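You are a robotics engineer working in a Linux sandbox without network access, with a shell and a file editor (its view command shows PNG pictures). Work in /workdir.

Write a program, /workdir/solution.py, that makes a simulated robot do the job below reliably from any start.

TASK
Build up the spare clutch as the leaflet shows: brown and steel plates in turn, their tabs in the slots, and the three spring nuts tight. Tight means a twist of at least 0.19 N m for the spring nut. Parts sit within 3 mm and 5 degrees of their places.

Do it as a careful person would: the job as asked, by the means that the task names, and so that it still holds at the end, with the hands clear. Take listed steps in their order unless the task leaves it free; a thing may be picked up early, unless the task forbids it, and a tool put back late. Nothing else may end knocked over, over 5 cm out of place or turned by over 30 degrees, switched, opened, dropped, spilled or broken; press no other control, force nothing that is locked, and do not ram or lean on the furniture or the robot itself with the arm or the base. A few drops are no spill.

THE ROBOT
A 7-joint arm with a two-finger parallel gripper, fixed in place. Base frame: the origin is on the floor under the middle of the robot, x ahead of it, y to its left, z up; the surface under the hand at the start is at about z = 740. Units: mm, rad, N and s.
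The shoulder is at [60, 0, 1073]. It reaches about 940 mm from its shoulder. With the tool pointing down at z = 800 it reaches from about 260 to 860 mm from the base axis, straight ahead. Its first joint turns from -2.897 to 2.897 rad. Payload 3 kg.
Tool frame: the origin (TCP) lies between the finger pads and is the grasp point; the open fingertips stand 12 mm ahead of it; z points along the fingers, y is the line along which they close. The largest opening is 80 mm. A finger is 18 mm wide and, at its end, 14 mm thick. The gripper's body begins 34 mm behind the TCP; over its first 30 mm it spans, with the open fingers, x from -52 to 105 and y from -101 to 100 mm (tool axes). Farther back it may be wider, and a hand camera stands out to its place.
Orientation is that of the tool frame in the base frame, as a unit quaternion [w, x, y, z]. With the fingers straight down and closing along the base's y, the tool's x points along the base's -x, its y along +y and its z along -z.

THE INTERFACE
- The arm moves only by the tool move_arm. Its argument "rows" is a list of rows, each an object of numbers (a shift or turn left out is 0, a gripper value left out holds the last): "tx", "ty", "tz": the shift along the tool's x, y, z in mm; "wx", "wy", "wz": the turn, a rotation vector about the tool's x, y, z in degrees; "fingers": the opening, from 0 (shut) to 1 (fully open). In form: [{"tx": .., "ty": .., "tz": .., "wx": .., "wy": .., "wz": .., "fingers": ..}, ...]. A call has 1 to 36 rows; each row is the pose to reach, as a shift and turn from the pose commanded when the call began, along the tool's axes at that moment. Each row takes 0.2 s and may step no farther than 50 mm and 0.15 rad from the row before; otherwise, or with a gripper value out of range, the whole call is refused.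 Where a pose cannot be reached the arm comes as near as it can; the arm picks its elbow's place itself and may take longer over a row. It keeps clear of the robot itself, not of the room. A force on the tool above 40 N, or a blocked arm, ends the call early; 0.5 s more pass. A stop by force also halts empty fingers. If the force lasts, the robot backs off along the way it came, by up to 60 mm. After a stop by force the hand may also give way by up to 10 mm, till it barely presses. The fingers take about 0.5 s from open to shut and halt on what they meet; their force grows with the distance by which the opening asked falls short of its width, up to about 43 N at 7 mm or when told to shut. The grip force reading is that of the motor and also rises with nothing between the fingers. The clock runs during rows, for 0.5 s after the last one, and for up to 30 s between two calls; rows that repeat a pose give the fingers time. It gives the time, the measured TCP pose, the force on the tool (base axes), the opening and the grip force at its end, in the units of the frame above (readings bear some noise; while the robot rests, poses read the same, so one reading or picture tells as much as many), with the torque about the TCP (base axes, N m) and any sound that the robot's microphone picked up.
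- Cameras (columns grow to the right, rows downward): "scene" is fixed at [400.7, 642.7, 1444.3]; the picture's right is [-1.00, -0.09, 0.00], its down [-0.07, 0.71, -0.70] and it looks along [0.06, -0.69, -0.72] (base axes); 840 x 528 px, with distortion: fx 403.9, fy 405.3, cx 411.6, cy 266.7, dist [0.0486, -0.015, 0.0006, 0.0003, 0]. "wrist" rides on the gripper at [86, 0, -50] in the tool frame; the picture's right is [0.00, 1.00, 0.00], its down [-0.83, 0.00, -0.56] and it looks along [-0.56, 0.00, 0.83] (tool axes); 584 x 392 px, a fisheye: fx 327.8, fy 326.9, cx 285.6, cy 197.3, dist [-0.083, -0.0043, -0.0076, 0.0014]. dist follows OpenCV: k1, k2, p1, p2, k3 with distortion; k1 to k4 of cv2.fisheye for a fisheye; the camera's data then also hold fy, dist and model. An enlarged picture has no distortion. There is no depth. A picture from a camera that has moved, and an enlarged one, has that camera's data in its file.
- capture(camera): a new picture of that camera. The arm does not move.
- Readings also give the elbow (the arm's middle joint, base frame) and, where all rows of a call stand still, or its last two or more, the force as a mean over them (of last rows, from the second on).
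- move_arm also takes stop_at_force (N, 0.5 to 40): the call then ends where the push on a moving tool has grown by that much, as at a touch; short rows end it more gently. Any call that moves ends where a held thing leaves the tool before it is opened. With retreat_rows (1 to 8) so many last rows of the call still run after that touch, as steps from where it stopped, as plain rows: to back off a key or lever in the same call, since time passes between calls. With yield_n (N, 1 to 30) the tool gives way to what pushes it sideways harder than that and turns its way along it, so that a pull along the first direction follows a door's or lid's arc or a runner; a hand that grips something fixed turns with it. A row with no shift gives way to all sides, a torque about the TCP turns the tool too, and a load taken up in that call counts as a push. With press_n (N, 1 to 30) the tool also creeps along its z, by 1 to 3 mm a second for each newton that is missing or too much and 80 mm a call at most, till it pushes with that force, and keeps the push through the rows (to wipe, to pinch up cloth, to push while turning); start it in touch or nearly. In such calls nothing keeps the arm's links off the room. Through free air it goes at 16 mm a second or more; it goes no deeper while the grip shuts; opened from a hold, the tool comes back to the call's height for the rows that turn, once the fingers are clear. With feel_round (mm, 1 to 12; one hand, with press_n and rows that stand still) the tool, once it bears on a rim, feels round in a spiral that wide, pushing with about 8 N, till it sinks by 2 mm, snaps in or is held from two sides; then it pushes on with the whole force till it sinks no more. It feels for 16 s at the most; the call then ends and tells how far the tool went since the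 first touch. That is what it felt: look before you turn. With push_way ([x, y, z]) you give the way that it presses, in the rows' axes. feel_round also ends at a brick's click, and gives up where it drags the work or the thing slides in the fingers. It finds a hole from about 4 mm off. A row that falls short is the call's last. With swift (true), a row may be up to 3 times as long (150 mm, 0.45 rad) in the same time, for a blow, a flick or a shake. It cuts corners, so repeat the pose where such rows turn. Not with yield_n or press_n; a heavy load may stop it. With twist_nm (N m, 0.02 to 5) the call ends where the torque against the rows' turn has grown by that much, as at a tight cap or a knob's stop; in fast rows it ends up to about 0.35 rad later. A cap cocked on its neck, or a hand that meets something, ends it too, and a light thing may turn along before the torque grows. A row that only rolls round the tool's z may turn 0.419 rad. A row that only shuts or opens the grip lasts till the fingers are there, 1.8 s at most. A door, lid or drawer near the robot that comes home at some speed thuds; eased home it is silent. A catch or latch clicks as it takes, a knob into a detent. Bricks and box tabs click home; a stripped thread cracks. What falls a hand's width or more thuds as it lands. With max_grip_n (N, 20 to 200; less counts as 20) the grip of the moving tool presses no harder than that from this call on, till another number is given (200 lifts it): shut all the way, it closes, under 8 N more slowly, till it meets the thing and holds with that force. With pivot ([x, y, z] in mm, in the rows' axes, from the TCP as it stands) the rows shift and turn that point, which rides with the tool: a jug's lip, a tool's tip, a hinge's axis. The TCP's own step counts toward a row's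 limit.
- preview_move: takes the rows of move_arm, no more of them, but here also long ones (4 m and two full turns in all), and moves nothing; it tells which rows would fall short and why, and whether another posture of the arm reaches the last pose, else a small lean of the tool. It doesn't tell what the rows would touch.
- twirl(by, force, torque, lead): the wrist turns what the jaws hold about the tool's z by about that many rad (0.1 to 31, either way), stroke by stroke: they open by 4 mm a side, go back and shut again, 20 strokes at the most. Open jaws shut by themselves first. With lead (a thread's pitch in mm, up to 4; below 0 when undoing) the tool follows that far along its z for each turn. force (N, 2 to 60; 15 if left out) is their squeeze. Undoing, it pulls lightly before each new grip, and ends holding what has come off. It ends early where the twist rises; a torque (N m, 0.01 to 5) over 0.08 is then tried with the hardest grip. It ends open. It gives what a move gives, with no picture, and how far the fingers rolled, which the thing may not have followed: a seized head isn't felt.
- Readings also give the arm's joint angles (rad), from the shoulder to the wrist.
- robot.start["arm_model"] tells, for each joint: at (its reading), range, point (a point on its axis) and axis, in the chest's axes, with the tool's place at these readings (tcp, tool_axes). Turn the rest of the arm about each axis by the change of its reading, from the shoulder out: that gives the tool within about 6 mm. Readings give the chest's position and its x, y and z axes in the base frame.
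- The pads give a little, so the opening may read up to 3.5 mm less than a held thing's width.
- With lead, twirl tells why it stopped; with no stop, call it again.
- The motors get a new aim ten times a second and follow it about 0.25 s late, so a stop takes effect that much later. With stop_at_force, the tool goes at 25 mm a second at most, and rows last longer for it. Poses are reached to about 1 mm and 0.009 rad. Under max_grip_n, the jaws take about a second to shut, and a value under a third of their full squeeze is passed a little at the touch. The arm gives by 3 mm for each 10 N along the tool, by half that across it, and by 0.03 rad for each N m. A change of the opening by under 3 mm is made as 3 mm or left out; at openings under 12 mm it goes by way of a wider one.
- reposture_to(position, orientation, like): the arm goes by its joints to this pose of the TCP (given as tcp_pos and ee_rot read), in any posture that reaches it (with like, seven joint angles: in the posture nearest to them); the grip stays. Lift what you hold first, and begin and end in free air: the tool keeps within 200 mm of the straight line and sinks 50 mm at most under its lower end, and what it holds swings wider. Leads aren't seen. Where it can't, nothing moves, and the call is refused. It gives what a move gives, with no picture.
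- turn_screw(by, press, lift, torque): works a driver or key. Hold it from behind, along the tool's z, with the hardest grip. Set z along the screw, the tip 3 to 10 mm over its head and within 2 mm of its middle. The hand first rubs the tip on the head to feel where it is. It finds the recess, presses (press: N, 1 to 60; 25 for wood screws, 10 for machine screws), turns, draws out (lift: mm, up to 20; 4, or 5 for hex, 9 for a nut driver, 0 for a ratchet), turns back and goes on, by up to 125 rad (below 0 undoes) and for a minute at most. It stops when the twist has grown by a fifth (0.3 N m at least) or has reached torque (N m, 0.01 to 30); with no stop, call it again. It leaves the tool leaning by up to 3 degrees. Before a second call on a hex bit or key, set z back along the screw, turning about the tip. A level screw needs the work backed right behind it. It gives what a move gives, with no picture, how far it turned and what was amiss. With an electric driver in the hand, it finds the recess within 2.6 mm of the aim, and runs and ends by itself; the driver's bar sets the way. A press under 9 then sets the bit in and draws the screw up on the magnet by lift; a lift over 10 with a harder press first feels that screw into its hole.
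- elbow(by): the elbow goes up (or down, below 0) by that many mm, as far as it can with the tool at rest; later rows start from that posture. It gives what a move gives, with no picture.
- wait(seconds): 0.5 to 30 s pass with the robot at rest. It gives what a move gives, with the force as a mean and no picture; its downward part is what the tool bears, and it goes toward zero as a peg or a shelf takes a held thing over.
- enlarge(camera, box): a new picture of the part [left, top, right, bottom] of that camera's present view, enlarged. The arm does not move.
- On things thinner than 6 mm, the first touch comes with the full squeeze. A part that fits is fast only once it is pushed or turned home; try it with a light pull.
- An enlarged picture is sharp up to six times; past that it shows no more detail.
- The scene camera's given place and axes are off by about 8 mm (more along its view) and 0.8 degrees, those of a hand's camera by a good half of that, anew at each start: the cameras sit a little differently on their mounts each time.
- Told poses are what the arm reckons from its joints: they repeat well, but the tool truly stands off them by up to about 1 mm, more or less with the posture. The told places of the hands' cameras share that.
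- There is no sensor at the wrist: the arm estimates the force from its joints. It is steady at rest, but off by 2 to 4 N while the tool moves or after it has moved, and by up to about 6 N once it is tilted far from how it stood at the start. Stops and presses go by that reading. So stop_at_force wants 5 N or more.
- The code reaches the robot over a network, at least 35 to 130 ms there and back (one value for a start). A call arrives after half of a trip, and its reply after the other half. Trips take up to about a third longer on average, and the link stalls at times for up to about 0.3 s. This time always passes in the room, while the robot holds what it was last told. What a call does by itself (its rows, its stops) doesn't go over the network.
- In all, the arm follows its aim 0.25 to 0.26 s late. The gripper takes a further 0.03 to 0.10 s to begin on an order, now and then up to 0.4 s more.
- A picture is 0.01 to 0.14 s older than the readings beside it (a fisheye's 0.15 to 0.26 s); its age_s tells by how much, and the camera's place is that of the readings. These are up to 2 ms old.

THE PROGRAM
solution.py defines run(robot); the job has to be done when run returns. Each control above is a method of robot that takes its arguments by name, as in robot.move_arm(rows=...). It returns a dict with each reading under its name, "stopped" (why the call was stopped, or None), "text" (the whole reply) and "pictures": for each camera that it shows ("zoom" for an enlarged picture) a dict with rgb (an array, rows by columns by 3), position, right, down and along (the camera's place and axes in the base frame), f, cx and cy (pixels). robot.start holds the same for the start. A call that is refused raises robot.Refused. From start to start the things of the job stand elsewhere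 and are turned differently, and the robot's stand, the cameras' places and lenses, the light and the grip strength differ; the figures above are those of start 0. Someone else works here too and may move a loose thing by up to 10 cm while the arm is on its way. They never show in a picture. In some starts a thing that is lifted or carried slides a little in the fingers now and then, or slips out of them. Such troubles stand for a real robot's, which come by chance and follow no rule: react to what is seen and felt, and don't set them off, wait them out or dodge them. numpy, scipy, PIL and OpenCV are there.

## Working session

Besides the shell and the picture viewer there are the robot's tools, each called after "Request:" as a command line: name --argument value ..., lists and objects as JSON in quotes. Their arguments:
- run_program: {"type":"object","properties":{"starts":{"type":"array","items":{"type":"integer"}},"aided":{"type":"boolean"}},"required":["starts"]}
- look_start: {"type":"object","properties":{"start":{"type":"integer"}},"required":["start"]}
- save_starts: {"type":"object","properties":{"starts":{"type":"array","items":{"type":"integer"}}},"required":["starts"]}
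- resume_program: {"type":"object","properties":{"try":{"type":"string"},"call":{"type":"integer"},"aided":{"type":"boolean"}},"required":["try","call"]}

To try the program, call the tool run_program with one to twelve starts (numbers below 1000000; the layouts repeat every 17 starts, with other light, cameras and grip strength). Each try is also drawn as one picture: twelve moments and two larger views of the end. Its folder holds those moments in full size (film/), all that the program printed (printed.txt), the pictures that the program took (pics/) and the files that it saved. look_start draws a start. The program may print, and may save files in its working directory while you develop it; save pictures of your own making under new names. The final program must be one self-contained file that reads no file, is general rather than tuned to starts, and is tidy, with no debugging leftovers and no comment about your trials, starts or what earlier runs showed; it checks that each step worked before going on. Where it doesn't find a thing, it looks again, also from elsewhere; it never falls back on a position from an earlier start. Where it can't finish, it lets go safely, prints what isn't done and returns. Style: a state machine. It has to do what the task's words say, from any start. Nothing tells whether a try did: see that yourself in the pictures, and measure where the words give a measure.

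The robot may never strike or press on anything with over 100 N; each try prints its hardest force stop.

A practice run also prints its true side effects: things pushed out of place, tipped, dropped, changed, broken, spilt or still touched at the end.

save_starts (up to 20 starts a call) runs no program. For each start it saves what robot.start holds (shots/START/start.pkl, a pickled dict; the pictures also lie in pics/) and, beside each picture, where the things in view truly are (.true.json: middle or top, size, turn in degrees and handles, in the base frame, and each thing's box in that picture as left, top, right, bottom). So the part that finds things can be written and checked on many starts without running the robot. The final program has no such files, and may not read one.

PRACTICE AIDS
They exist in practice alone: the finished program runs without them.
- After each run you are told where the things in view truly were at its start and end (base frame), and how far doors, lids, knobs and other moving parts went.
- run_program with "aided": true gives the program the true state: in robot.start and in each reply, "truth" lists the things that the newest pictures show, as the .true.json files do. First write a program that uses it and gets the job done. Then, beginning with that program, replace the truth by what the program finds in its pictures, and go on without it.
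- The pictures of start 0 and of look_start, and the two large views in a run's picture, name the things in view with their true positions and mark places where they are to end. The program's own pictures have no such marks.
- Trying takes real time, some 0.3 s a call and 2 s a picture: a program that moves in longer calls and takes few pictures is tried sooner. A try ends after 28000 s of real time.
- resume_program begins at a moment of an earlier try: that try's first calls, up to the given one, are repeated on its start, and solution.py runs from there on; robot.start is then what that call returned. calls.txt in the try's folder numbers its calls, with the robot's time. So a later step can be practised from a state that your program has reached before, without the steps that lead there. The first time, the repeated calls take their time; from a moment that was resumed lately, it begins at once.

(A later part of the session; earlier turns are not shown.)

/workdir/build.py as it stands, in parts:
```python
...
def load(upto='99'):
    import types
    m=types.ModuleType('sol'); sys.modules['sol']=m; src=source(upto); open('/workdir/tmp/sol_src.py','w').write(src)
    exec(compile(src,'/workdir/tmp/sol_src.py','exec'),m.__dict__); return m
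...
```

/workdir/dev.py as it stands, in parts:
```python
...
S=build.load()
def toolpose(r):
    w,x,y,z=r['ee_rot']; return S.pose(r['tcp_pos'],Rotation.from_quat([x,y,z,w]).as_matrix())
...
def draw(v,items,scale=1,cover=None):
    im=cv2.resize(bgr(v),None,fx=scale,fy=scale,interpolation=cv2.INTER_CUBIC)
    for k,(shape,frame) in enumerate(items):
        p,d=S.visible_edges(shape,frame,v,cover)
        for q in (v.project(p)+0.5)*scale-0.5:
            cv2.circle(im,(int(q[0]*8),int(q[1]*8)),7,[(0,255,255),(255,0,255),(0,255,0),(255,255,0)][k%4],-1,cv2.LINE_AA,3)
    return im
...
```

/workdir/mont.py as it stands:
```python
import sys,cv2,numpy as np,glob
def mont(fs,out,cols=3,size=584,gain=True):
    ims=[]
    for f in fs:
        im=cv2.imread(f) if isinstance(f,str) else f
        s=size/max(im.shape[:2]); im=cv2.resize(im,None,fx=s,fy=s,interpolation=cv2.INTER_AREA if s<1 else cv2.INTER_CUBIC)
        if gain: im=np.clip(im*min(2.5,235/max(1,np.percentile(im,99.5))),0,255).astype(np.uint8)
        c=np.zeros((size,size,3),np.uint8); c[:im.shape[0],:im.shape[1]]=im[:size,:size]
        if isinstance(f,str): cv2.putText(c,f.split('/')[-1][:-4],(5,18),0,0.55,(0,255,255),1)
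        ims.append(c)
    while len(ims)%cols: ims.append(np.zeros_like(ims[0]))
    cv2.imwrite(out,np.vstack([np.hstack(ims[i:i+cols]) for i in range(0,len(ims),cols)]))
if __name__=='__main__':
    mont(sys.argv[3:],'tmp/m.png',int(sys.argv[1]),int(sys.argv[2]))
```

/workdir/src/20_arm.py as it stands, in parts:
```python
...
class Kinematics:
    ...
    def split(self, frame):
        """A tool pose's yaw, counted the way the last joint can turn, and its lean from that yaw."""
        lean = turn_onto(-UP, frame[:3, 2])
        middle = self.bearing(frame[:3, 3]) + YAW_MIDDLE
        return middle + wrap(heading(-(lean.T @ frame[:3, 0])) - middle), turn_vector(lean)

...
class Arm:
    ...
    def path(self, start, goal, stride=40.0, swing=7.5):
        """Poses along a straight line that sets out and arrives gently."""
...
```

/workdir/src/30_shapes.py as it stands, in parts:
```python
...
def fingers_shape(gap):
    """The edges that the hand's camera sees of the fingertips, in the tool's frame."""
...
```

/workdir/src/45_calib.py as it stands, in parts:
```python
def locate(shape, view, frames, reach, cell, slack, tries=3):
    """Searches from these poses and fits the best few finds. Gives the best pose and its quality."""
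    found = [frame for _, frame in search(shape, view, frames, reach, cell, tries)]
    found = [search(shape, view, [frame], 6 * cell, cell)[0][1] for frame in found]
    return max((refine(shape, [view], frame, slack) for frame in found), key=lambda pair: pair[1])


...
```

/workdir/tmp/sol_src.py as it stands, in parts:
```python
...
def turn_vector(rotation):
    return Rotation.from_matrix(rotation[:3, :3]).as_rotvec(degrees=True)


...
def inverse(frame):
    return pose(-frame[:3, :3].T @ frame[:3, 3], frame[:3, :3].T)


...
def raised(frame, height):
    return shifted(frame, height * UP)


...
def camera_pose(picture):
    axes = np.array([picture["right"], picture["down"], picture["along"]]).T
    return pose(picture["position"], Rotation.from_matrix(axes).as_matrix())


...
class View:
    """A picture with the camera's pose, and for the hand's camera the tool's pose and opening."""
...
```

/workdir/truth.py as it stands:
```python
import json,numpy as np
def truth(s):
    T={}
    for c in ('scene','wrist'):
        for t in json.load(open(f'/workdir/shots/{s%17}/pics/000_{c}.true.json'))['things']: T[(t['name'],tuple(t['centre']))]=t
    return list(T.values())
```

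Request:
run_program --starts '[9,10,11,12,13,14,15,16]'

```text
start 9: the program ran to its end; ended at 175 s after 72 calls; force stops 0; side effects: none; picture: runs/018_start9/film.png
truly, at the start (base frame, mm): clutch basket middle [493.0, 441.0, 785.0], turned -47.0 degrees; brown friction plate middle [251.0, 499.0, 758.0], turned -53.0 degrees; steel clutch plate middle [163.0, 615.0, 758.0], turned -53.0 degrees; brown friction plate middle [279.0, 704.0, 758.0], turned -53.0 degrees; steel clutch plate middle [367.0, 588.0, 758.0], turned -53.0 degrees; brown friction plate middle [768.0, 217.0, 758.0], turned -46.0 degrees; clutch pusher middle [503.0, 219.0, 756.0], turned -164.0 degrees; pressure plate middle [660.0, 364.0, 767.0], turned 155.0 degrees; red clutch spring middle [542.0, 337.0, 747.0], turned -134.0 degrees; red clutch spring middle [483.0, 249.0, 758.0], turned 99.0 degrees; red clutch spring middle [670.0, 139.0, 758.0], turned -81.0 degrees; spring nut middle [762.0, 348.0, 747.0], turned 133.0 degrees; spring nut middle [463.0, 180.0, 745.0], turned -95.0 degrees; spring nut middle [667.0, 203.0, 754.0], turned -140.0 degrees; clutch plate board middle [265.0, 602.0, 748.0], turned -53.0 degrees
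truly, at the end (base frame, mm): clutch basket middle [493.0, 441.0, 785.0], turned -47.0 degrees; brown friction plate middle [251.0, 499.0, 758.0], turned -53.0 degrees; steel clutch plate middle [163.0, 615.0, 758.0], turned -53.0 degrees; brown friction plate middle [279.0, 704.0, 758.0], turned -53.0 degrees; steel clutch plate middle [367.0, 588.0, 758.0], turned -53.0 degrees; brown friction plate middle [768.0, 217.0, 758.0], turned -46.0 degrees; clutch pusher middle [503.0, 219.0, 756.0], turned -164.0 degrees; pressure plate middle [660.0, 364.0, 767.0], turned 155.0 degrees; red clutch spring middle [542.0, 337.0, 747.0], turned -134.0 degrees; red clutch spring middle [483.0, 249.0, 758.0], turned 99.0 degrees; red clutch spring middle [670.0, 139.0, 758.0], turned -81.0 degrees; spring nut middle [762.0, 348.0, 747.0], turned 133.0 degrees; spring nut middle [463.0, 180.0, 745.0], turned -95.0 degrees; spring nut middle [667.0, 203.0, 754.0], turned -140.0 degrees; clutch spring board middle [662.0, 220.0, 750.0], turned -46.0 degrees; yellow nut driver middle [601.0, 113.0, 764.0], turned -46.0 degrees
calib [ 85.13  -4.76 -52.92] [-0.01 -0.12 -0.13] [493.56 441.27 784.1 ] 133.0604268062158 [0.35 0.26 0.15 0.23]
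map [337.5  591.75] [265.41 600.58 749.05] 0.7485119811877248 [662.03 219.47 749.09] 0.7318341431674299 [611.68 552.56 740.21] 0.7919542305350895

start 10: the program crashed; ended at 3 s after 3 calls; force stops 0; side effects: none; picture: runs/018_start10/film.png
truly, at the start (base frame, mm): clutch basket middle [539.0, 326.0, 785.0], turned -44.0 degrees; brown friction plate middle [257.0, 386.0, 758.0], turned -53.0 degrees; steel clutch plate middle [170.0, 503.0, 758.0], turned -53.0 degrees; brown friction plate middle [287.0, 590.0, 758.0], turned -53.0 degrees; steel clutch plate middle [374.0, 473.0, 758.0], turned -53.0 degrees; brown friction plate middle [830.0, 78.0, 758.0], turned -46.0 degrees; clutch pusher middle [579.0, 95.0, 756.0], turned -59.0 degrees; pressure plate middle [708.0, 190.0, 767.0], turned -159.0 degrees; red clutch spring middle [746.0, 14.0, 758.0], turned -157.0 degrees; red clutch spring middle [790.0, 4.0, 758.0], turned 109.0 degrees; red clutch spring middle [561.0, 16.0, 749.0], turned 154.0 degrees; spring nut middle [623.0, 83.0, 754.0], turned -60.0 degrees; spring nut middle [634.0, 267.0, 745.0], turned 9.0 degrees; spring nut middle [550.0, 75.0, 754.0], turned -128.0 degrees; clutch leaflet middle [745.0, 449.0, 873.0], turned -45.0 degrees; clutch spring board middle [724.0, 80.0, 750.0], turned -46.0 degrees
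truly, at the end (base frame, mm): clutch basket middle [539.0, 326.0, 785.0], turned -44.0 degrees; brown friction plate middle [257.0, 386.0, 758.0], turned -53.0 degrees; steel clutch plate middle [170.0, 503.0, 758.0], turned -53.0 degrees; brown friction plate middle [287.0, 590.0, 758.0], turned -53.0 degrees; steel clutch plate middle [374.0, 473.0, 758.0], turned -53.0 degrees; brown friction plate middle [830.0, 78.0, 758.0], turned -46.0 degrees; clutch pusher middle [579.0, 95.0, 756.0], turned -59.0 degrees; pressure plate middle [708.0, 190.0, 767.0], turned -159.0 degrees; red clutch spring middle [746.0, 14.0, 758.0], turned -157.0 degrees; red clutch spring middle [790.0, 4.0, 758.0], turned 109.0 degrees; red clutch spring middle [561.0, 16.0, 749.0], turned 154.0 degrees; spring nut middle [623.0, 83.0, 754.0], turned -60.0 degrees; spring nut middle [634.0, 267.0, 745.0], turned 9.0 degrees; spring nut middle [550.0, 75.0, 754.0], turned -128.0 degrees; clutch leaflet middle [745.0, 449.0, 873.0], turned -45.0 degrees; clutch plate board middle [272.0, 488.0, 748.0], turned -53.0 degrees
Traceback (most recent call last):
  File "solution.py", line 1156, in run
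    calibrate_eye(bench,first_sight(bench)); map_bench(bench)
    ~~~~~~~~~~~~~^^^^^^^^^^^^^^^^^^^^^^^^^^
  File "solution.py", line 1086, in calibrate_eye
    aim, fingers = centre + 10 * UP, sight_fingers(bench)
                                     ~~~~~~~~~~~~~^^^^^^^
  File "solution.py", line 1071, in sight_fingers
    raise Setback("the fingers are not to be made out")
<run_path>.Setback: the fingers are not to be made out

During handling of the above exception, another exception occurred:

Traceback (most recent call last):
  File "solution.py", line 1174, in run
    D=dict(mount=eye.mount,table=bench.table,half=bench.half,things={t.shape.name:t.frame for t in bench.things()},survey=[pack(v) for v in V['survey']],parts=[p[:4]+([pack(v) for v in p[4]],) for p in V['parts']])
                                                                     ^^^^^^^
AttributeError: 'NoneType' object has no attribute 'shape'

start 11: the program ran to its end; ended at 175 s after 72 calls; force stops 0; side effects: none; picture: runs/018_start11/film.png
truly, at the start (base frame, mm): clutch basket middle [583.0, -45.0, 785.0], turned -99.0 degrees; brown friction plate middle [528.0, 161.0, 758.0], turned -77.0 degrees; steel clutch plate middle [494.0, 303.0, 758.0], turned -77.0 degrees; brown friction plate middle [636.0, 337.0, 758.0], turned -77.0 degrees; steel clutch plate middle [670.0, 195.0, 758.0], turned -77.0 degrees; brown friction plate middle [689.0, -393.0, 758.0], turned -90.0 degrees; clutch pusher middle [598.0, -453.0, 756.0], turned -125.0 degrees; pressure plate middle [759.0, -348.0, 764.0], turned -80.0 degrees; red clutch spring middle [443.0, -322.0, 747.0], turned -90.0 degrees; red clutch spring middle [538.0, -348.0, 758.0], turned 113.0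 degrees; red clutch spring middle [668.0, -248.0, 758.0], turned 163.0 degrees; spring nut middle [547.0, -416.0, 754.0], turned -89.0 degrees; spring nut middle [559.0, -293.0, 754.0], turned -153.0 degrees; spring nut middle [773.0, -460.0, 745.0], turned 160.0 degrees; clutch plate board middle [582.0, 249.0, 748.0], turned -77.0 degrees
truly, at the end (base frame, mm): clutch basket middle [583.0, -45.0, 785.0], turned -99.0 degrees; brown friction plate middle [528.0, 161.0, 758.0], turned -77.0 degrees; brown friction plate middle [636.0, 337.0, 758.0], turned -77.0 degrees; steel clutch plate middle [670.0, 195.0, 758.0], turned -77.0 degrees; brown friction plate middle [689.0, -393.0, 758.0], turned -90.0 degrees; clutch pusher middle [598.0, -453.0, 756.0], turned -125.0 degrees; pressure plate middle [759.0, -348.0, 764.0], turned -80.0 degrees; red clutch spring middle [443.0, -322.0, 747.0], turned -90.0 degrees; red clutch spring middle [538.0, -348.0, 758.0], turned 113.0 degrees; red clutch spring middle [668.0, -248.0, 758.0], turned 163.0 degrees; spring nut middle [547.0, -416.0, 754.0], turned -89.0 degrees; spring nut middle [559.0, -293.0, 754.0], turned -153.0 degrees; spring nut middle [773.0, -460.0, 745.0], turned 160.0 degrees; clutch spring board middle [615.0, -318.0, 750.0], turned -90.0 degrees; yellow nut driver middle [497.0, -353.0, 764.0], turned -90.0 degrees; clutch leaflet middle [906.0, 0.0, 873.0], turned -90.0 degrees
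calib [ 88.52   2.09 -49.68] [-0.04  0.26  0.16] [583.7  -44.42 784.45] 81.07713338275259 [0.38 0.28 0.22 0.2 ]
map [338.36 588.8 ] [581.89 247.34 749.47] 0.7073092487346645 [ 613.7  -319.08  749.59] 0.7424758859126105 [809.25  -2.37 740.5 ] 0.8317239651012365

start 12: the program ran to its end; ended at 165 s after 73 calls; force stops 0; side effects: none; picture: runs/018_start12/film.png
truly, at the start (base frame, mm): clutch basket middle [581.0, -3.0, 785.0], turned 12.0 degrees; brown friction plate middle [428.0, 218.0, 758.0], turned -86.0 degrees; steel clutch plate middle [418.0, 364.0, 758.0], turned -86.0 degrees; brown friction plate middle [564.0, 374.0, 758.0], turned -86.0 degrees; steel clutch plate middle [574.0, 228.0, 758.0], turned -86.0 degrees; brown friction plate middle [590.0, -343.0, 758.0], turned -90.0 degrees; clutch pusher middle [534.0, -276.0, 756.0], turned -120.0 degrees; pressure plate middle [634.0, -189.0, 767.0], turned -61.0 degrees; red clutch spring middle [664.0, -291.0, 758.0], turned 94.0 degrees; red clutch spring middle [355.0, -133.0, 749.0], turned 77.0 degrees; red clutch spring middle [493.0, -417.0, 758.0], turned 145.0 degrees; spring nut middle [461.0, -251.0, 754.0], turned 66.0 degrees; spring nut middle [477.0, -348.0, 754.0], turned 61.0 degrees; spring nut middle [402.0, -123.0, 754.0], turned -42.0 degrees; yellow nut driver middle [397.0, -303.0, 764.0], turned -90.0 degrees; clutch spring board middle [515.0, -268.0, 750.0], turned -90.0 degrees
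truly, at the end (base frame, mm): clutch basket middle [581.0, -3.0, 785.0], turned 12.0 degrees; brown friction plate middle [428.0, 218.0, 758.0], turned -86.0 degrees; steel clutch plate middle [418.0, 364.0, 758.0], turned -86.0 degrees; brown friction plate middle [564.0, 374.0, 758.0], turned -86.0 degrees; steel clutch plate middle [574.0, 228.0, 758.0], turned -86.0 degrees; brown friction plate middle [590.0, -343.0, 758.0], turned -90.0 degrees; clutch pusher middle [534.0, -276.0, 756.0], turned -120.0 degrees; pressure plate middle [634.0, -189.0, 767.0], turned -61.0 degrees; red clutch spring middle [664.0, -291.0, 758.0], turned 94.0 degrees; red clutch spring middle [355.0, -133.0, 749.0], turned 77.0 degrees; spring nut middle [461.0, -251.0, 754.0], turned 66.0 degrees; spring nut middle [477.0, -348.0, 754.0], turned 61.0 degrees; spring nut middle [402.0, -123.0, 754.0], turned -42.0 degrees; yellow nut driver middle [397.0, -303.0, 764.0], turned -90.0 degrees; clutch spring board middle [515.0, -268.0, 750.0], turned -90.0 degrees; clutch leaflet middle [823.0, 9.0, 873.0], turned -91.0 degrees
calib [ 90.99   0.2  -44.57] [-0.03 -0.14 -0.06] [580.69  -2.78 783.71] -167.67781466677175 [0.43 0.12 0.3  0.28]
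map [336.23 588.7 ] [495.07 295.1  748.58] 0.7474259132610926 [ 513.92 -267.98  748.6 ] 0.7028670581572704 [725.76   9.68 740.09] 0.799003572676056

start 13: the program crashed; ended at 4 s after 3 calls; force stops 0; side effects: none; picture: runs/018_start13/film.png
truly, at the start (base frame, mm): clutch basket middle [501.0, 566.0, 785.0], turned -28.0 degrees; brown friction plate middle [215.0, 555.0, 758.0], turned -45.0 degrees; steel clutch plate middle [112.0, 659.0, 758.0], turned -45.0 degrees; brown friction plate middle [216.0, 761.0, 758.0], turned -45.0 degrees; steel clutch plate middle [319.0, 657.0, 758.0], turned -45.0 degrees; brown friction plate middle [743.0, 323.0, 758.0], turned -41.0 degrees; clutch pusher middle [803.0, 356.0, 756.0], turned 34.0 degrees; pressure plate middle [613.0, 410.0, 767.0], turned -130.0 degrees; red clutch spring middle [673.0, 277.0, 758.0], turned 38.0 degrees; red clutch spring middle [643.0, 535.0, 747.0], turned 142.0 degrees; red clutch spring middle [699.0, 439.0, 758.0], turned 103.0 degrees; spring nut middle [661.0, 199.0, 754.0], turned -159.0 degrees; spring nut middle [755.0, 432.0, 747.0], turned -163.0 degrees; spring nut middle [717.0, 209.0, 754.0], turned 11.0 degrees; clutch spring board middle [637.0, 316.0, 750.0], turned -41.0 degrees; yellow nut driver middle [585.0, 205.0, 764.0], turned -41.0 degrees
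truly, at the end (base frame, mm): clutch basket middle [501.0, 566.0, 785.0], turned -28.0 degrees; brown friction plate middle [215.0, 555.0, 758.0], turned -45.0 degrees; steel clutch plate middle [112.0, 659.0, 758.0], turned -45.0 degrees; brown friction plate middle [216.0, 761.0, 758.0], turned -45.0 degrees; steel clutch plate middle [319.0, 657.0, 758.0], turned -45.0 degrees; brown friction plate middle [743.0, 323.0, 758.0], turned -41.0 degrees; clutch pusher middle [803.0, 356.0, 756.0], turned 34.0 degrees; pressure plate middle [613.0, 410.0, 767.0], turned -130.0 degrees; red clutch spring middle [673.0, 277.0, 758.0], turned 38.0 degrees; red clutch spring middle [643.0, 535.0, 747.0], turned 142.0 degrees; red clutch spring middle [699.0, 439.0, 758.0], turned 103.0 degrees; spring nut middle [661.0, 199.0, 754.0], turned -159.0 degrees; spring nut middle [755.0, 432.0, 747.0], turned -163.0 degrees; spring nut middle [717.0, 209.0, 754.0], turned 11.0 degrees; clutch leaflet middle [612.0, 759.0, 873.0], turned -46.0 degrees; clutch spring board middle [637.0, 316.0, 750.0], turned -41.0 degrees
Traceback (most recent call last):
  File "solution.py", line 1156, in run
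    calibrate_eye(bench,first_sight(bench)); map_bench(bench)
    ~~~~~~~~~~~~~^^^^^^^^^^^^^^^^^^^^^^^^^^
  File "solution.py", line 1086, in calibrate_eye
    aim, fingers = centre + 10 * UP, sight_fingers(bench)
                                     ~~~~~~~~~~~~~^^^^^^^
  File "solution.py", line 1071, in sight_fingers
    raise Setback("the fingers are not to be made out")
<run_path>.Setback: the fingers are not to be made out

During handling of the above exception, another exception occurred:

Traceback (most recent call last):
  File "solution.py", line 1174, in run
    D=dict(mount=eye.mount,table=bench.table,half=bench.half,things={t.shape.name:t.frame for t in bench.things()},survey=[pack(v) for v in V['survey']],parts=[p[:4]+([pack(v) for v in p[4]],) for p in V['parts']])
                                                                     ^^^^^^^
AttributeError: 'NoneType' object has no attribute 'shape'

start 14: the program crashed; ended at 21 s after 11 calls; force stops 0; side effects: none; picture: runs/018_start14/film.png
truly, at the start (base frame, mm): clutch basket middle [594.0, -96.0, 785.0], turned -96.0 degrees; brown friction plate middle [429.0, 103.0, 758.0], turned -83.0 degrees; steel clutch plate middle [411.0, 248.0, 758.0], turned -83.0 degrees; brown friction plate middle [556.0, 266.0, 758.0], turned -83.0 degrees; steel clutch plate middle [574.0, 121.0, 758.0], turned -83.0 degrees; brown friction plate middle [595.0, -453.0, 758.0], turned -94.0 degrees; clutch pusher middle [471.0, -482.0, 756.0], turned -117.0 degrees; pressure plate middle [607.0, -307.0, 767.0], turned -94.0 degrees; red clutch spring middle [531.0, -266.0, 758.0], turned -99.0 degrees; red clutch spring middle [449.0, -411.0, 758.0], turned -148.0 degrees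; red clutch spring middle [520.0, -233.0, 758.0], turned -1.0 degrees; spring nut middle [455.0, -306.0, 754.0], turned -93.0 degrees; spring nut middle [318.0, -212.0, 745.0], turned -29.0 degrees; spring nut middle [452.0, -447.0, 754.0], turned 3.0 degrees; clutch plate board middle [492.0, 184.0, 748.0], turned -83.0 degrees
truly, at the end (base frame, mm): clutch basket middle [594.0, -96.0, 785.0], turned -96.0 degrees; brown friction plate middle [429.0, 103.0, 758.0], turned -83.0 degrees; steel clutch plate middle [411.0, 248.0, 758.0], turned -83.0 degrees; brown friction plate middle [556.0, 266.0, 758.0], turned -83.0 degrees; steel clutch plate middle [574.0, 121.0, 758.0], turned -83.0 degrees; brown friction plate middle [595.0, -453.0, 758.0], turned -94.0 degrees; clutch pusher middle [471.0, -482.0, 756.0], turned -117.0 degrees; pressure plate middle [607.0, -307.0, 767.0], turned -94.0 degrees; red clutch spring middle [531.0, -266.0, 758.0], turned -99.0 degrees; red clutch spring middle [449.0, -411.0, 758.0], turned -148.0 degrees; red clutch spring middle [520.0, -233.0, 758.0], turned -1.0 degrees; spring nut middle [455.0, -306.0, 754.0], turned -93.0 degrees; spring nut middle [318.0, -212.0, 745.0], turned -29.0 degrees; spring nut middle [452.0, -447.0, 754.0], turned 3.0 degrees; clutch leaflet middle [819.0, -106.0, 873.0], turned -91.0 degrees; clutch plate board middle [492.0, 184.0, 748.0], turned -83.0 degrees
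calib [ 84.74  -2.26 -51.85] [ 0.66 -0.15 -0.17] [596.08 -96.74 782.51] 83.45677680360889 [0.23 2.98 1.03 2.29]
Traceback (most recent call last):
  File "solution.py", line 1156, in run
    calibrate_eye(bench,first_sight(bench)); map_bench(bench)
    ~~~~~~~~~~~~~^^^^^^^^^^^^^^^^^^^^^^^^^^
  File "solution.py", line 1102, in calibrate_eye
    raise Setback("the basket was not in the same place in all pictures")
<run_path>.Setback: the basket was not in the same place in all pictures

During handling of the above exception, another exception occurred:

Traceback (most recent call last):
  File "solution.py", line 1174, in run
    D=dict(mount=eye.mount,table=bench.table,half=bench.half,things={t.shape.name:t.frame for t in bench.things()},survey=[pack(v) for v in V['survey']],parts=[p[:4]+([pack(v) for v in p[4]],) for p in V['parts']])
                                                                     ^^^^^^^
AttributeError: 'NoneType' object has no attribute 'shape'

start 15: the program ran to its end; ended at 159 s after 69 calls; force stops 0; side effects: none; picture: runs/018_start15/film.png
truly, at the start (base frame, mm): clutch basket middle [534.0, 481.0, 785.0], turned -42.0 degrees; brown friction plate middle [252.0, 513.0, 758.0], turned -49.0 degrees; steel clutch plate middle [156.0, 624.0, 758.0], turned -49.0 degrees; brown friction plate middle [267.0, 719.0, 758.0], turned -49.0 degrees; steel clutch plate middle [362.0, 608.0, 758.0], turned -49.0 degrees; brown friction plate middle [809.0, 230.0, 758.0], turned -51.0 degrees; clutch pusher middle [814.0, 292.0, 756.0], turned -136.0 degrees; pressure plate middle [717.0, 345.0, 767.0], turned -51.0 degrees; red clutch spring middle [630.0, 301.0, 758.0], turned -51.0 degrees; red clutch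 spring middle [540.0, 260.0, 758.0], turned 72.0 degrees; red clutch spring middle [858.0, 318.0, 747.0], turned 131.0 degrees; spring nut middle [679.0, 273.0, 754.0], turned -37.0 degrees; spring nut middle [651.0, 408.0, 747.0], turned 82.0 degrees; spring nut middle [597.0, 264.0, 754.0], turned 17.0 degrees; yellow nut driver middle [633.0, 141.0, 764.0], turned -51.0 degrees
truly, at the end (base frame, mm): clutch basket middle [534.0, 481.0, 785.0], turned -42.0 degrees; brown friction plate middle [252.0, 513.0, 758.0], turned -49.0 degrees; steel clutch plate middle [156.0, 624.0, 758.0], turned -49.0 degrees; brown friction plate middle [267.0, 719.0, 758.0], turned -49.0 degrees; steel clutch plate middle [362.0, 608.0, 758.0], turned -49.0 degrees; brown friction plate middle [809.0, 230.0, 758.0], turned -51.0 degrees; clutch pusher middle [814.0, 292.0, 756.0], turned -136.0 degrees; pressure plate middle [717.0, 345.0, 767.0], turned -51.0 degrees; red clutch spring middle [630.0, 301.0, 758.0], turned -51.0 degrees; red clutch spring middle [540.0, 260.0, 758.0], turned 72.0 degrees; red clutch spring middle [858.0, 318.0, 747.0], turned 131.0 degrees; spring nut middle [679.0, 273.0, 754.0], turned -37.0 degrees; spring nut middle [651.0, 408.0, 747.0], turned 82.0 degrees; spring nut middle [597.0, 264.0, 754.0], turned 17.0 degrees; clutch spring board middle [704.0, 242.0, 750.0], turned -51.0 degrees; yellow nut driver middle [633.0, 141.0, 764.0], turned -51.0 degrees
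calib [ 87.12  -3.92 -51.5 ] [-0.26 -0.07 -0.2 ] [535.56 480.18 784.85] 138.22727166755473 [0.12 0.19 0.19 0.11]
map [338.3  590.03] [260.6  614.29 749.6 ] 0.7419084868560915 [703.41 240.06 749.7 ] 0.7215793629392622 [633.18 601.01 740.87] 0.806575626898444
175 -175 there is no place to look from

start 16: the program crashed; ended at 37 s after 15 calls; force stops 0; side effects: none; picture: runs/018_start16/film.png
truly, at the start (base frame, mm): clutch basket middle [609.0, 388.0, 785.0], turned -52.0 degrees; brown friction plate middle [375.0, 456.0, 758.0], turned -41.0 degrees; steel clutch plate middle [266.0, 552.0, 758.0], turned -41.0 degrees; brown friction plate middle [362.0, 662.0, 758.0], turned -41.0 degrees; steel clutch plate middle [472.0, 565.0, 758.0], turned -41.0 degrees; brown friction plate middle [876.0, 170.0, 758.0], turned -47.0 degrees; clutch pusher middle [817.0, 112.0, 756.0], turned 109.0 degrees; pressure plate middle [839.0, 278.0, 765.0], turned 44.0 degrees; red clutch spring middle [852.0, 78.0, 758.0], turned -139.0 degrees; red clutch spring middle [763.0, 144.0, 758.0], turned -70.0 degrees; red clutch spring middle [766.0, 368.0, 758.0], turned 82.0 degrees; spring nut middle [711.0, 213.0, 754.0], turned 178.0 degrees; spring nut middle [763.0, 196.0, 754.0], turned 60.0 degrees; spring nut middle [663.0, 266.0, 754.0], turned -127.0 degrees; clutch plate board middle [369.0, 559.0, 748.0], turned -41.0 degrees; clutch leaflet middle [740.0, 619.0, 873.0], turned -48.0 degrees
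truly, at the end (base frame, mm): clutch basket middle [609.0, 388.0, 785.0], turned -52.0 degrees; brown friction plate middle [375.0, 456.0, 758.0], turned -41.0 degrees; steel clutch plate middle [266.0, 552.0, 758.0], turned -41.0 degrees; brown friction plate middle [362.0, 662.0, 758.0], turned -41.0 degrees; steel clutch plate middle [472.0, 565.0, 758.0], turned -41.0 degrees; brown friction plate middle [876.0, 170.0, 758.0], turned -47.0 degrees; clutch pusher middle [817.0, 112.0, 756.0], turned 109.0 degrees; pressure plate middle [839.0, 278.0, 765.0], turned 44.0 degrees; red clutch spring middle [852.0, 78.0, 758.0], turned -139.0 degrees; red clutch spring middle [763.0, 144.0, 758.0], turned -70.0 degrees; red clutch spring middle [766.0, 368.0, 758.0], turned 82.0 degrees; spring nut middle [711.0, 213.0, 754.0], turned 178.0 degrees; spring nut middle [763.0, 196.0, 754.0], turned 60.0 degrees; spring nut middle [663.0, 266.0, 754.0], turned -127.0 degrees; clutch leaflet middle [740.0, 619.0, 873.0], turned -48.0 degrees; clutch spring board middle [769.0, 173.0, 750.0], turned -47.0 degrees
Traceback (most recent call last):
  File "solution.py", line 1156, in run
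    calibrate_eye(bench,first_sight(bench)); map_bench(bench)
    ~~~~~~~~~~~~~^^^^^^^^^^^^^^^^^^^^^^^^^^
  File "solution.py", line 1098, in calibrate_eye
    raise Setback("the basket is not to be made out")
<run_path>.Setback: the basket is not to be made out

During handling of the above exception, another exception occurred:

Traceback (most recent call last):
  File "solution.py", line 1174, in run
    D=dict(mount=eye.mount,table=bench.table,half=bench.half,things={t.shape.name:t.frame for t in bench.things()},survey=[pack(v) for v in V['survey']],parts=[p[:4]+([pack(v) for v in p[4]],) for p in V['parts']])
                                                                     ^^^^^^^
AttributeError: 'NoneType' object has no attribute 'shape'
```

```bash
cd /workdir && ls runs/018_start10/pics runs/018_start14/pics runs/018_start16/pics | grep png; python3 mont.py 4 450 runs/018_start10/pics/003_zoom.png runs/018_start13/pics/003_zoom.png runs/018_start14/pics/*zoom.png runs/018_start16/pics/*zoom.png
```

```text
000_scene.png
000_wrist.png
002_wrist.png
003_zoom.png
000_scene.png
000_wrist.png
002_wrist.png
003_zoom.png
006_zoom.png
009_zoom.png
011_zoom.png
014_zoom.png
000_scene.png
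000_wrist.png
002_wrist.png
003_zoom.png
006_zoom.png
009_zoom.png
012_zoom.png
015_zoom.png
018_zoom.png
021_zoom.png
```

View /workdir/tmp/m.png

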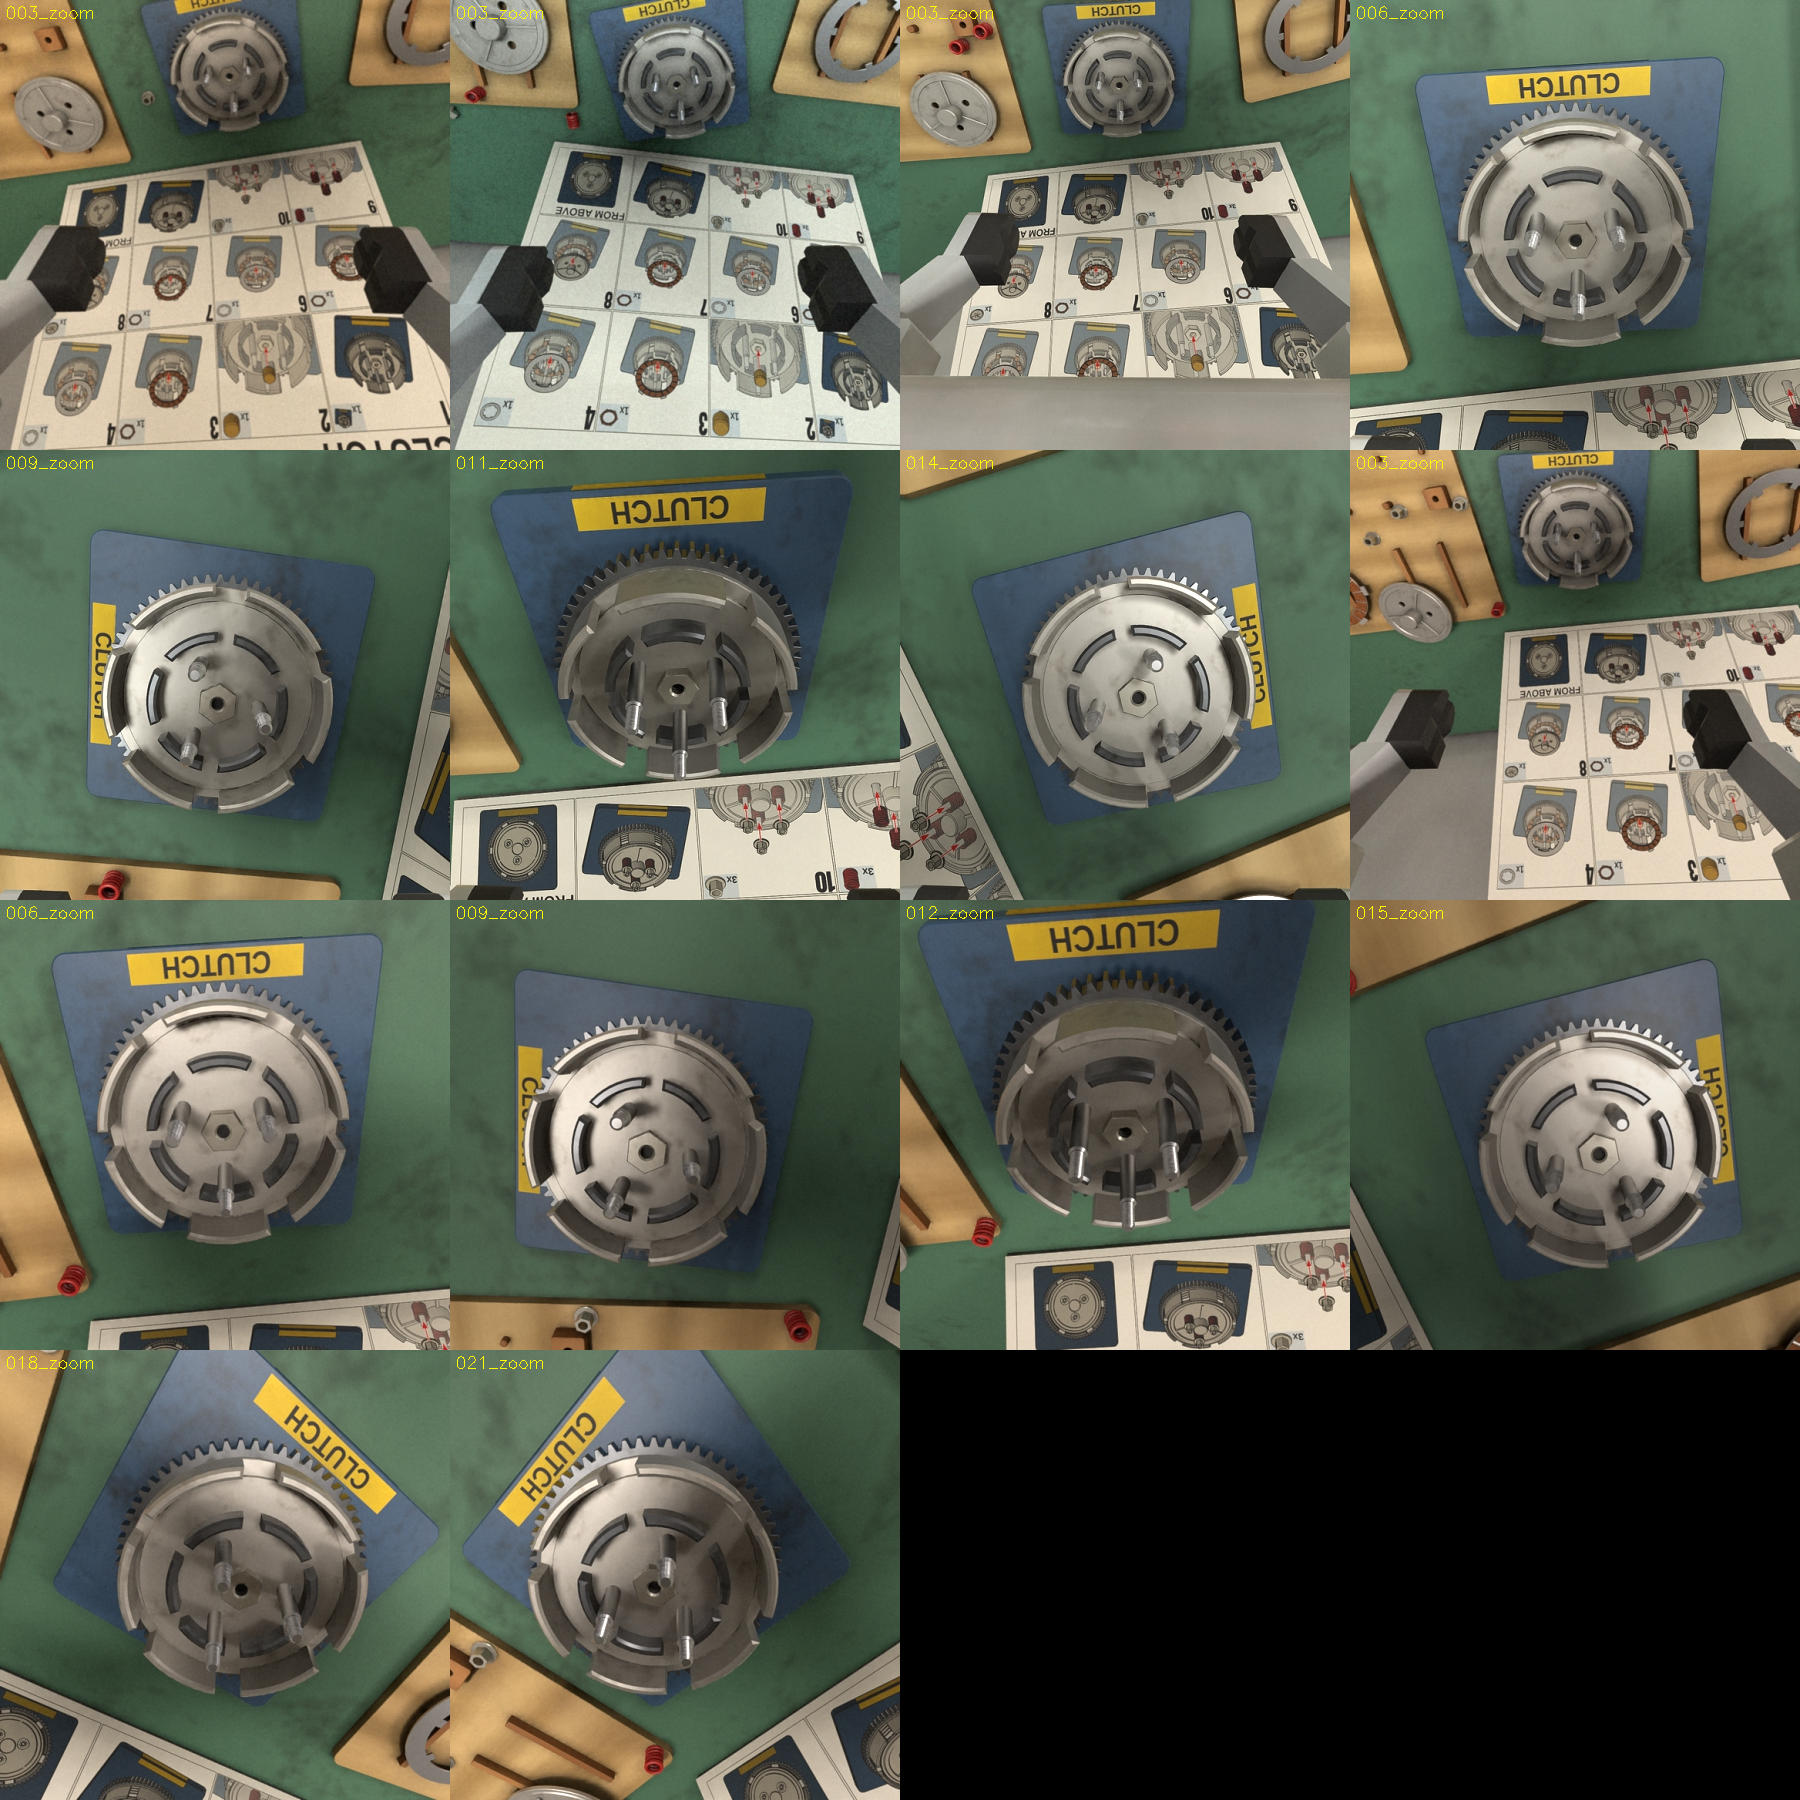

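```bash
cd /workdir && cat runs/018_start14/pics/006_zoom.json; echo; head -20 runs/018_start14/calls.txt | cut -c1-200; cat >> dev.py <<'EOF'
import json,glob,os
def run_views(folder,mount=None,gap=80,kind='zoom'):
    """views from a run's pics folder"""
    def pic(f):
        p=json.load(open(f)); p['rgb']=cv2.imread(f[:-5]+'.png')[...,::-1].copy(); return p
    n=int(folder.rstrip('/').split('start')[-1])
    st=pickle.load(open(f'/workdir/shots/{n%17}/start.pkl','rb'))
    nominal=S.inverse(toolpose(st))@S.camera_pose(st['pictures']['wrist'])
    V={}
    for f in sorted(glob.glob(folder+f'/pics/*_{kind}.json')):
        p=pic(f); T=S.camera_pose(p)@S.inverse(nominal)
        V[int(os.path.basename(f)[:3])]=S.View(p,T@(nominal if mount is None else mount),T,gap)
    return V,nominal
def unpack(d): return S.View(d['pic'],d['camera'],d['tool'],d['gap'],d['cast'])
def data(n):
    f=sorted(glob.glob(f'/workdir/runs/*_start{n}/data.pkl'))[-1]
    return pickle.load(open(f,'rb'))
EOF
cat > t4.py <<'EOF'
from dev import *
import glob
ims=[]
for n in range(17):
    f=sorted(glob.glob(f'runs/01[678]_start{n}'))[-1]
    V,nom=run_views(f); ks=sorted(V); v=V[ks[0]]; T=v.tool; v.tool=None
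    frames=[S.raised(T,h) for h in (-6,-3,0,3,6)]
    sh=S.fingers_shape(80)
    fr,q=S.locate(sh,v,frames,12,0.4,(3,3,3,0.5,0.5,0.5))
    print(n,'contrast %.1f'%v.contrast,'q %.2f'%q,(S.inverse(T)@fr)[:3,3],S.turn_vector(S.inverse(T)@fr), 'mean',v.rgb.mean().round())
    if n in(10,13): ims.append(draw(v,[(sh,fr)],2))
mont(ims,'tmp/m.png',2,900)
EOF
python3 t4.py
```

```text
{"position": [524.4, -82.9, 989.9], "right": [0.1675, 0.9858, 0.0034], "down": [0.8608, -0.1479, 0.4869], "along": [0.4805, -0.0787, -0.8734], "f": 528.8, "cx": 292.0, "cy": 399.7, "age_s": 0.196}
1 3.3 s move_arm
2 3.4 s capture
3 3.5 s enlarge
4 5.7 s move_arm
5 5.8 s enlarge
6 11.9 s move_arm
7 11.9 s enlarge
8 16.3 s move_arm
9 16.4 s enlarge
10 20.8 s move_arm
11 20.9 s enlarge
0 contrast 4.0 q 0.91 [ 0.66 -5.64  1.64] [ 0.38 -0.03 -0.16] mean 90.0
1 contrast 4.0 q 0.89 [-3.25  0.76  3.26] [ 0.16  0.09 -0.09] mean 114.0
2 contrast 4.0 q 0.84 [ 4.33 -2.72  1.21] [ 0.1  -0.04  0.12] mean 92.0
3 contrast 4.4 q 0.90 [ 3.23 -0.62 -2.32] [-0.25  0.06  0.07] mean 102.0
4 contrast 4.0 q 0.91 [ 4.65 -1.04 -0.54] [ 0.3   0.07 -0.23] mean 90.0
5 contrast 4.0 q 0.88 [ 5.08 -0.62 -4.42] [ 0.01  0.09 -0.02] mean 89.0
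6 contrast 4.0 q 0.88 [-0.25 -0.22 -0.02] [ 0.73  0.02 -0.16] mean 106.0
7 contrast 4.0 q 0.88 [1.22 0.31 0.23] [ 0.02  0.29 -0.01] mean 103.0
8 contrast 4.0 q 0.63 [-5.18  3.74 -1.63] [ 0.07  0.23 -0.04] mean 117.0
9 contrast 4.0 q 0.90 [1.68 6.15 1.92] [-0.13  0.07  0.05] mean 96.0
10 contrast 4.1 q 0.45 [ 1.21 -4.41 -5.87] [ 0.35  0.04 -0.03] mean 85.0
11 contrast 4.0 q 0.88 [-0.87 -1.96 -1.33] [0.3  0.04 0.01] mean 97.0
12 contrast 4.0 q 0.86 [-3.81  0.88 -6.65] [-0.09  0.08 -0.03] mean 91.0
13 contrast 5.1 q 0.43 [-8.53  8.17 -6.33] [-0.   -0.05 -0.15] mean 93.0
14 contrast 4.0 q 0.92 [-0.87  0.74  1.32] [-0.33 -0.14  0.33] mean 112.0
15 contrast 4.0 q 0.90 [-1.69  4.65  0.68] [-0.18  0.06  0.13] mean 127.0
16 contrast 4.0 q 0.55 [-5.66 -4.02 -6.58] [ 0.2  -0.14 -0.04] mean 87.0
```

View /workdir/tmp/m.png

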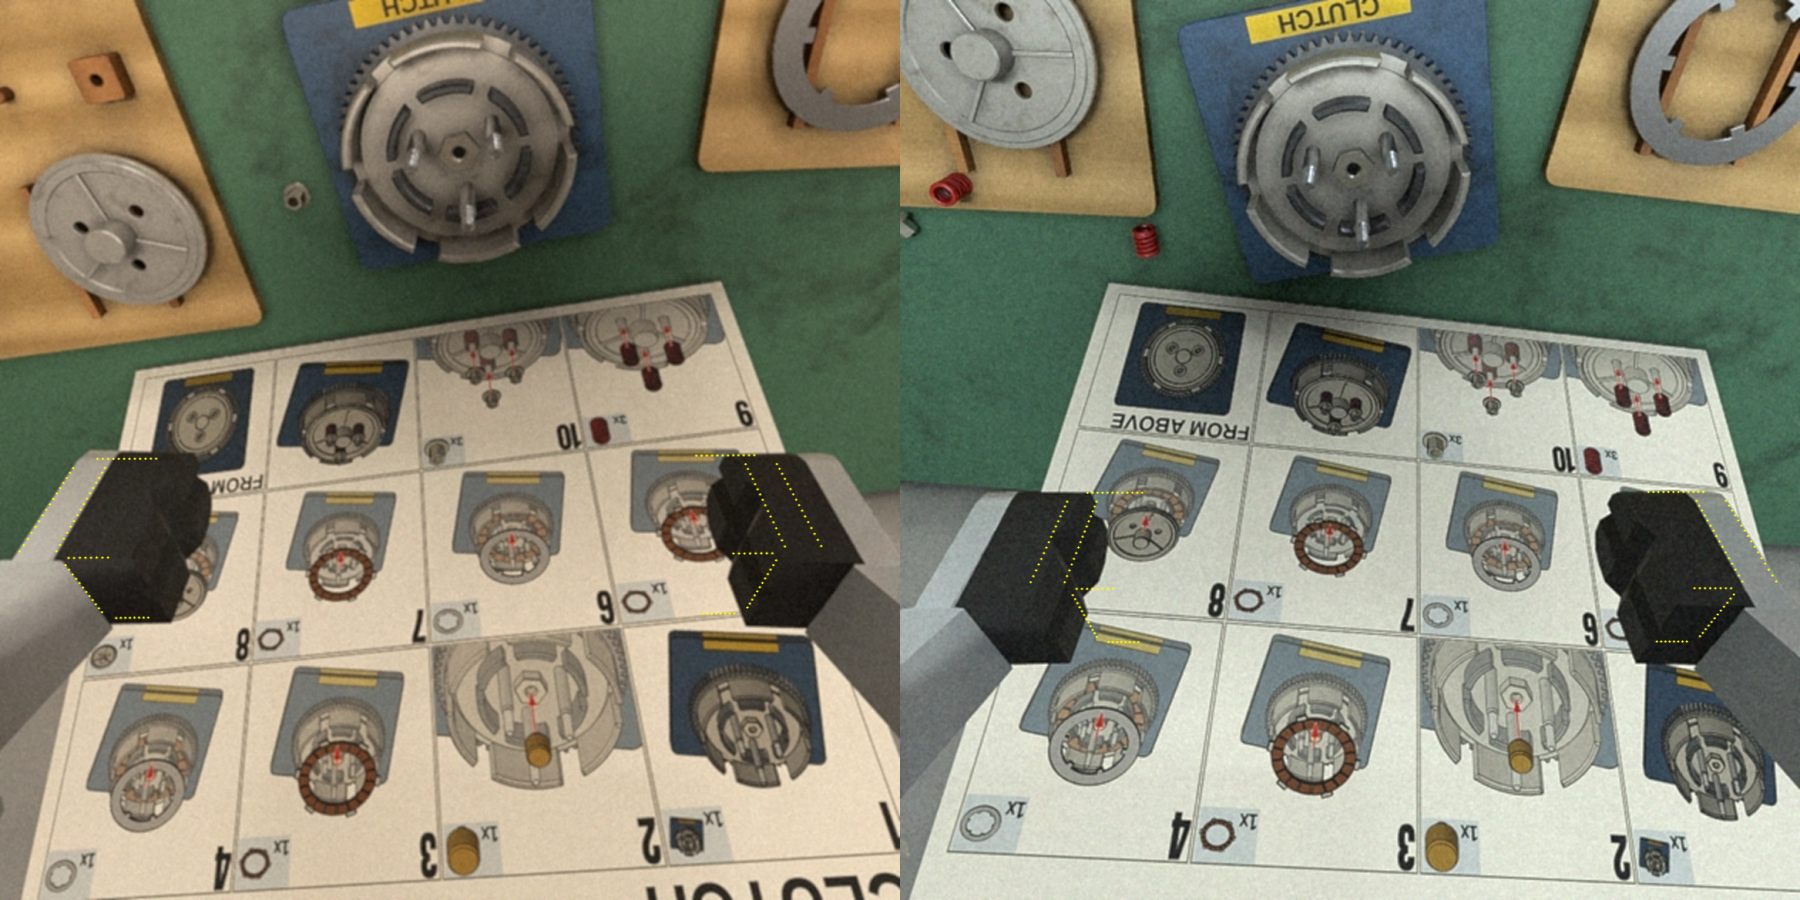

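```bash
cd /workdir && cat > t4.py <<'EOF'
from dev import *
import glob
ims=[]
for n in range(17):
    f=sorted(glob.glob(f'runs/01[678]_start{n}'))[-1]
    V,nom=run_views(f); ks=sorted(V); v=V[ks[0]]; T=v.tool; v.tool=None
    t=time.time()
    frames=[S.raised(T,h) for h in np.arange(-18,18.1,1.0)]
    sh=S.fingers_shape(80)
    fr,q=S.locate(sh,v,frames,22,0.4,(3,3,3,0.5,0.5,0.5))
    print(n,'contrast %.1f'%v.contrast,'q %.2f'%q,(S.inverse(T)@fr)[:3,3],S.turn_vector(S.inverse(T)@fr), 'mean',v.rgb.mean().round(),time.time()-t)
    if n in(8,10,13,16): ims.append(draw(v,[(sh,fr)],2))
mont(ims,'tmp/m.png',2,700)
EOF
python3 t4.py
```

```text
0 contrast 4.0 q 0.91 [ 0.66 -5.64  1.64] [ 0.38 -0.03 -0.16] mean 90.0 0.6064555644989014
1 contrast 4.0 q 0.89 [-3.25  0.76  3.26] [ 0.16  0.09 -0.09] mean 114.0 0.543670654296875
2 contrast 4.0 q 0.84 [ 4.33 -2.72  1.21] [ 0.1  -0.04  0.12] mean 92.0 0.556727409362793
3 contrast 4.4 q 0.90 [ 3.23 -0.62 -2.32] [-0.25  0.06  0.07] mean 102.0 0.5531551837921143
4 contrast 4.0 q 0.91 [ 4.65 -1.04 -0.54] [ 0.3   0.07 -0.23] mean 90.0 0.5029640197753906
5 contrast 4.0 q 0.54 [ 1.46  1.9  -2.23] [-0.18  0.03  0.05] mean 89.0 0.5267271995544434
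6 contrast 4.0 q 0.88 [-0.25 -0.21 -0.01] [ 0.73  0.02 -0.16] mean 106.0 0.4852004051208496
7 contrast 4.0 q 0.88 [1.22 0.31 0.23] [ 0.02  0.29 -0.01] mean 103.0 0.49373316764831543
8 contrast 4.0 q 0.89 [-4.75  3.99 -1.89] [ 0.05  0.24 -0.03] mean 117.0 0.5857508182525635
9 contrast 4.0 q 0.90 [1.68 6.15 1.92] [-0.12  0.07  0.06] mean 96.0 0.5912597179412842
10 contrast 4.1 q 0.84 [ 7.8   0.52 -9.87] [-0.24 -0.05  0.03] mean 85.0 0.5683004856109619
11 contrast 4.0 q 0.88 [-0.86 -1.96 -1.33] [0.3  0.04 0.01] mean 97.0 0.505500078201294
12 contrast 4.0 q 0.86 [-3.81  0.88 -6.65] [-0.09  0.07 -0.03] mean 91.0 0.4872565269470215
13 contrast 5.1 q 0.79 [  1.98   0.82 -13.17] [ 0.01  0.05 -0.03] mean 93.0 0.4971935749053955
14 contrast 4.0 q 0.92 [-0.86  0.75  1.32] [-0.32 -0.14  0.34] mean 112.0 0.48609495162963867
15 contrast 4.0 q 0.90 [-1.69  4.65  0.68] [-0.18  0.06  0.13] mean 127.0 0.48569631576538086
16 contrast 4.0 q 0.87 [-1.84 -1.52 -8.41] [ 0.04  0.15 -0.  ] mean 87.0 0.5582997798919678
```

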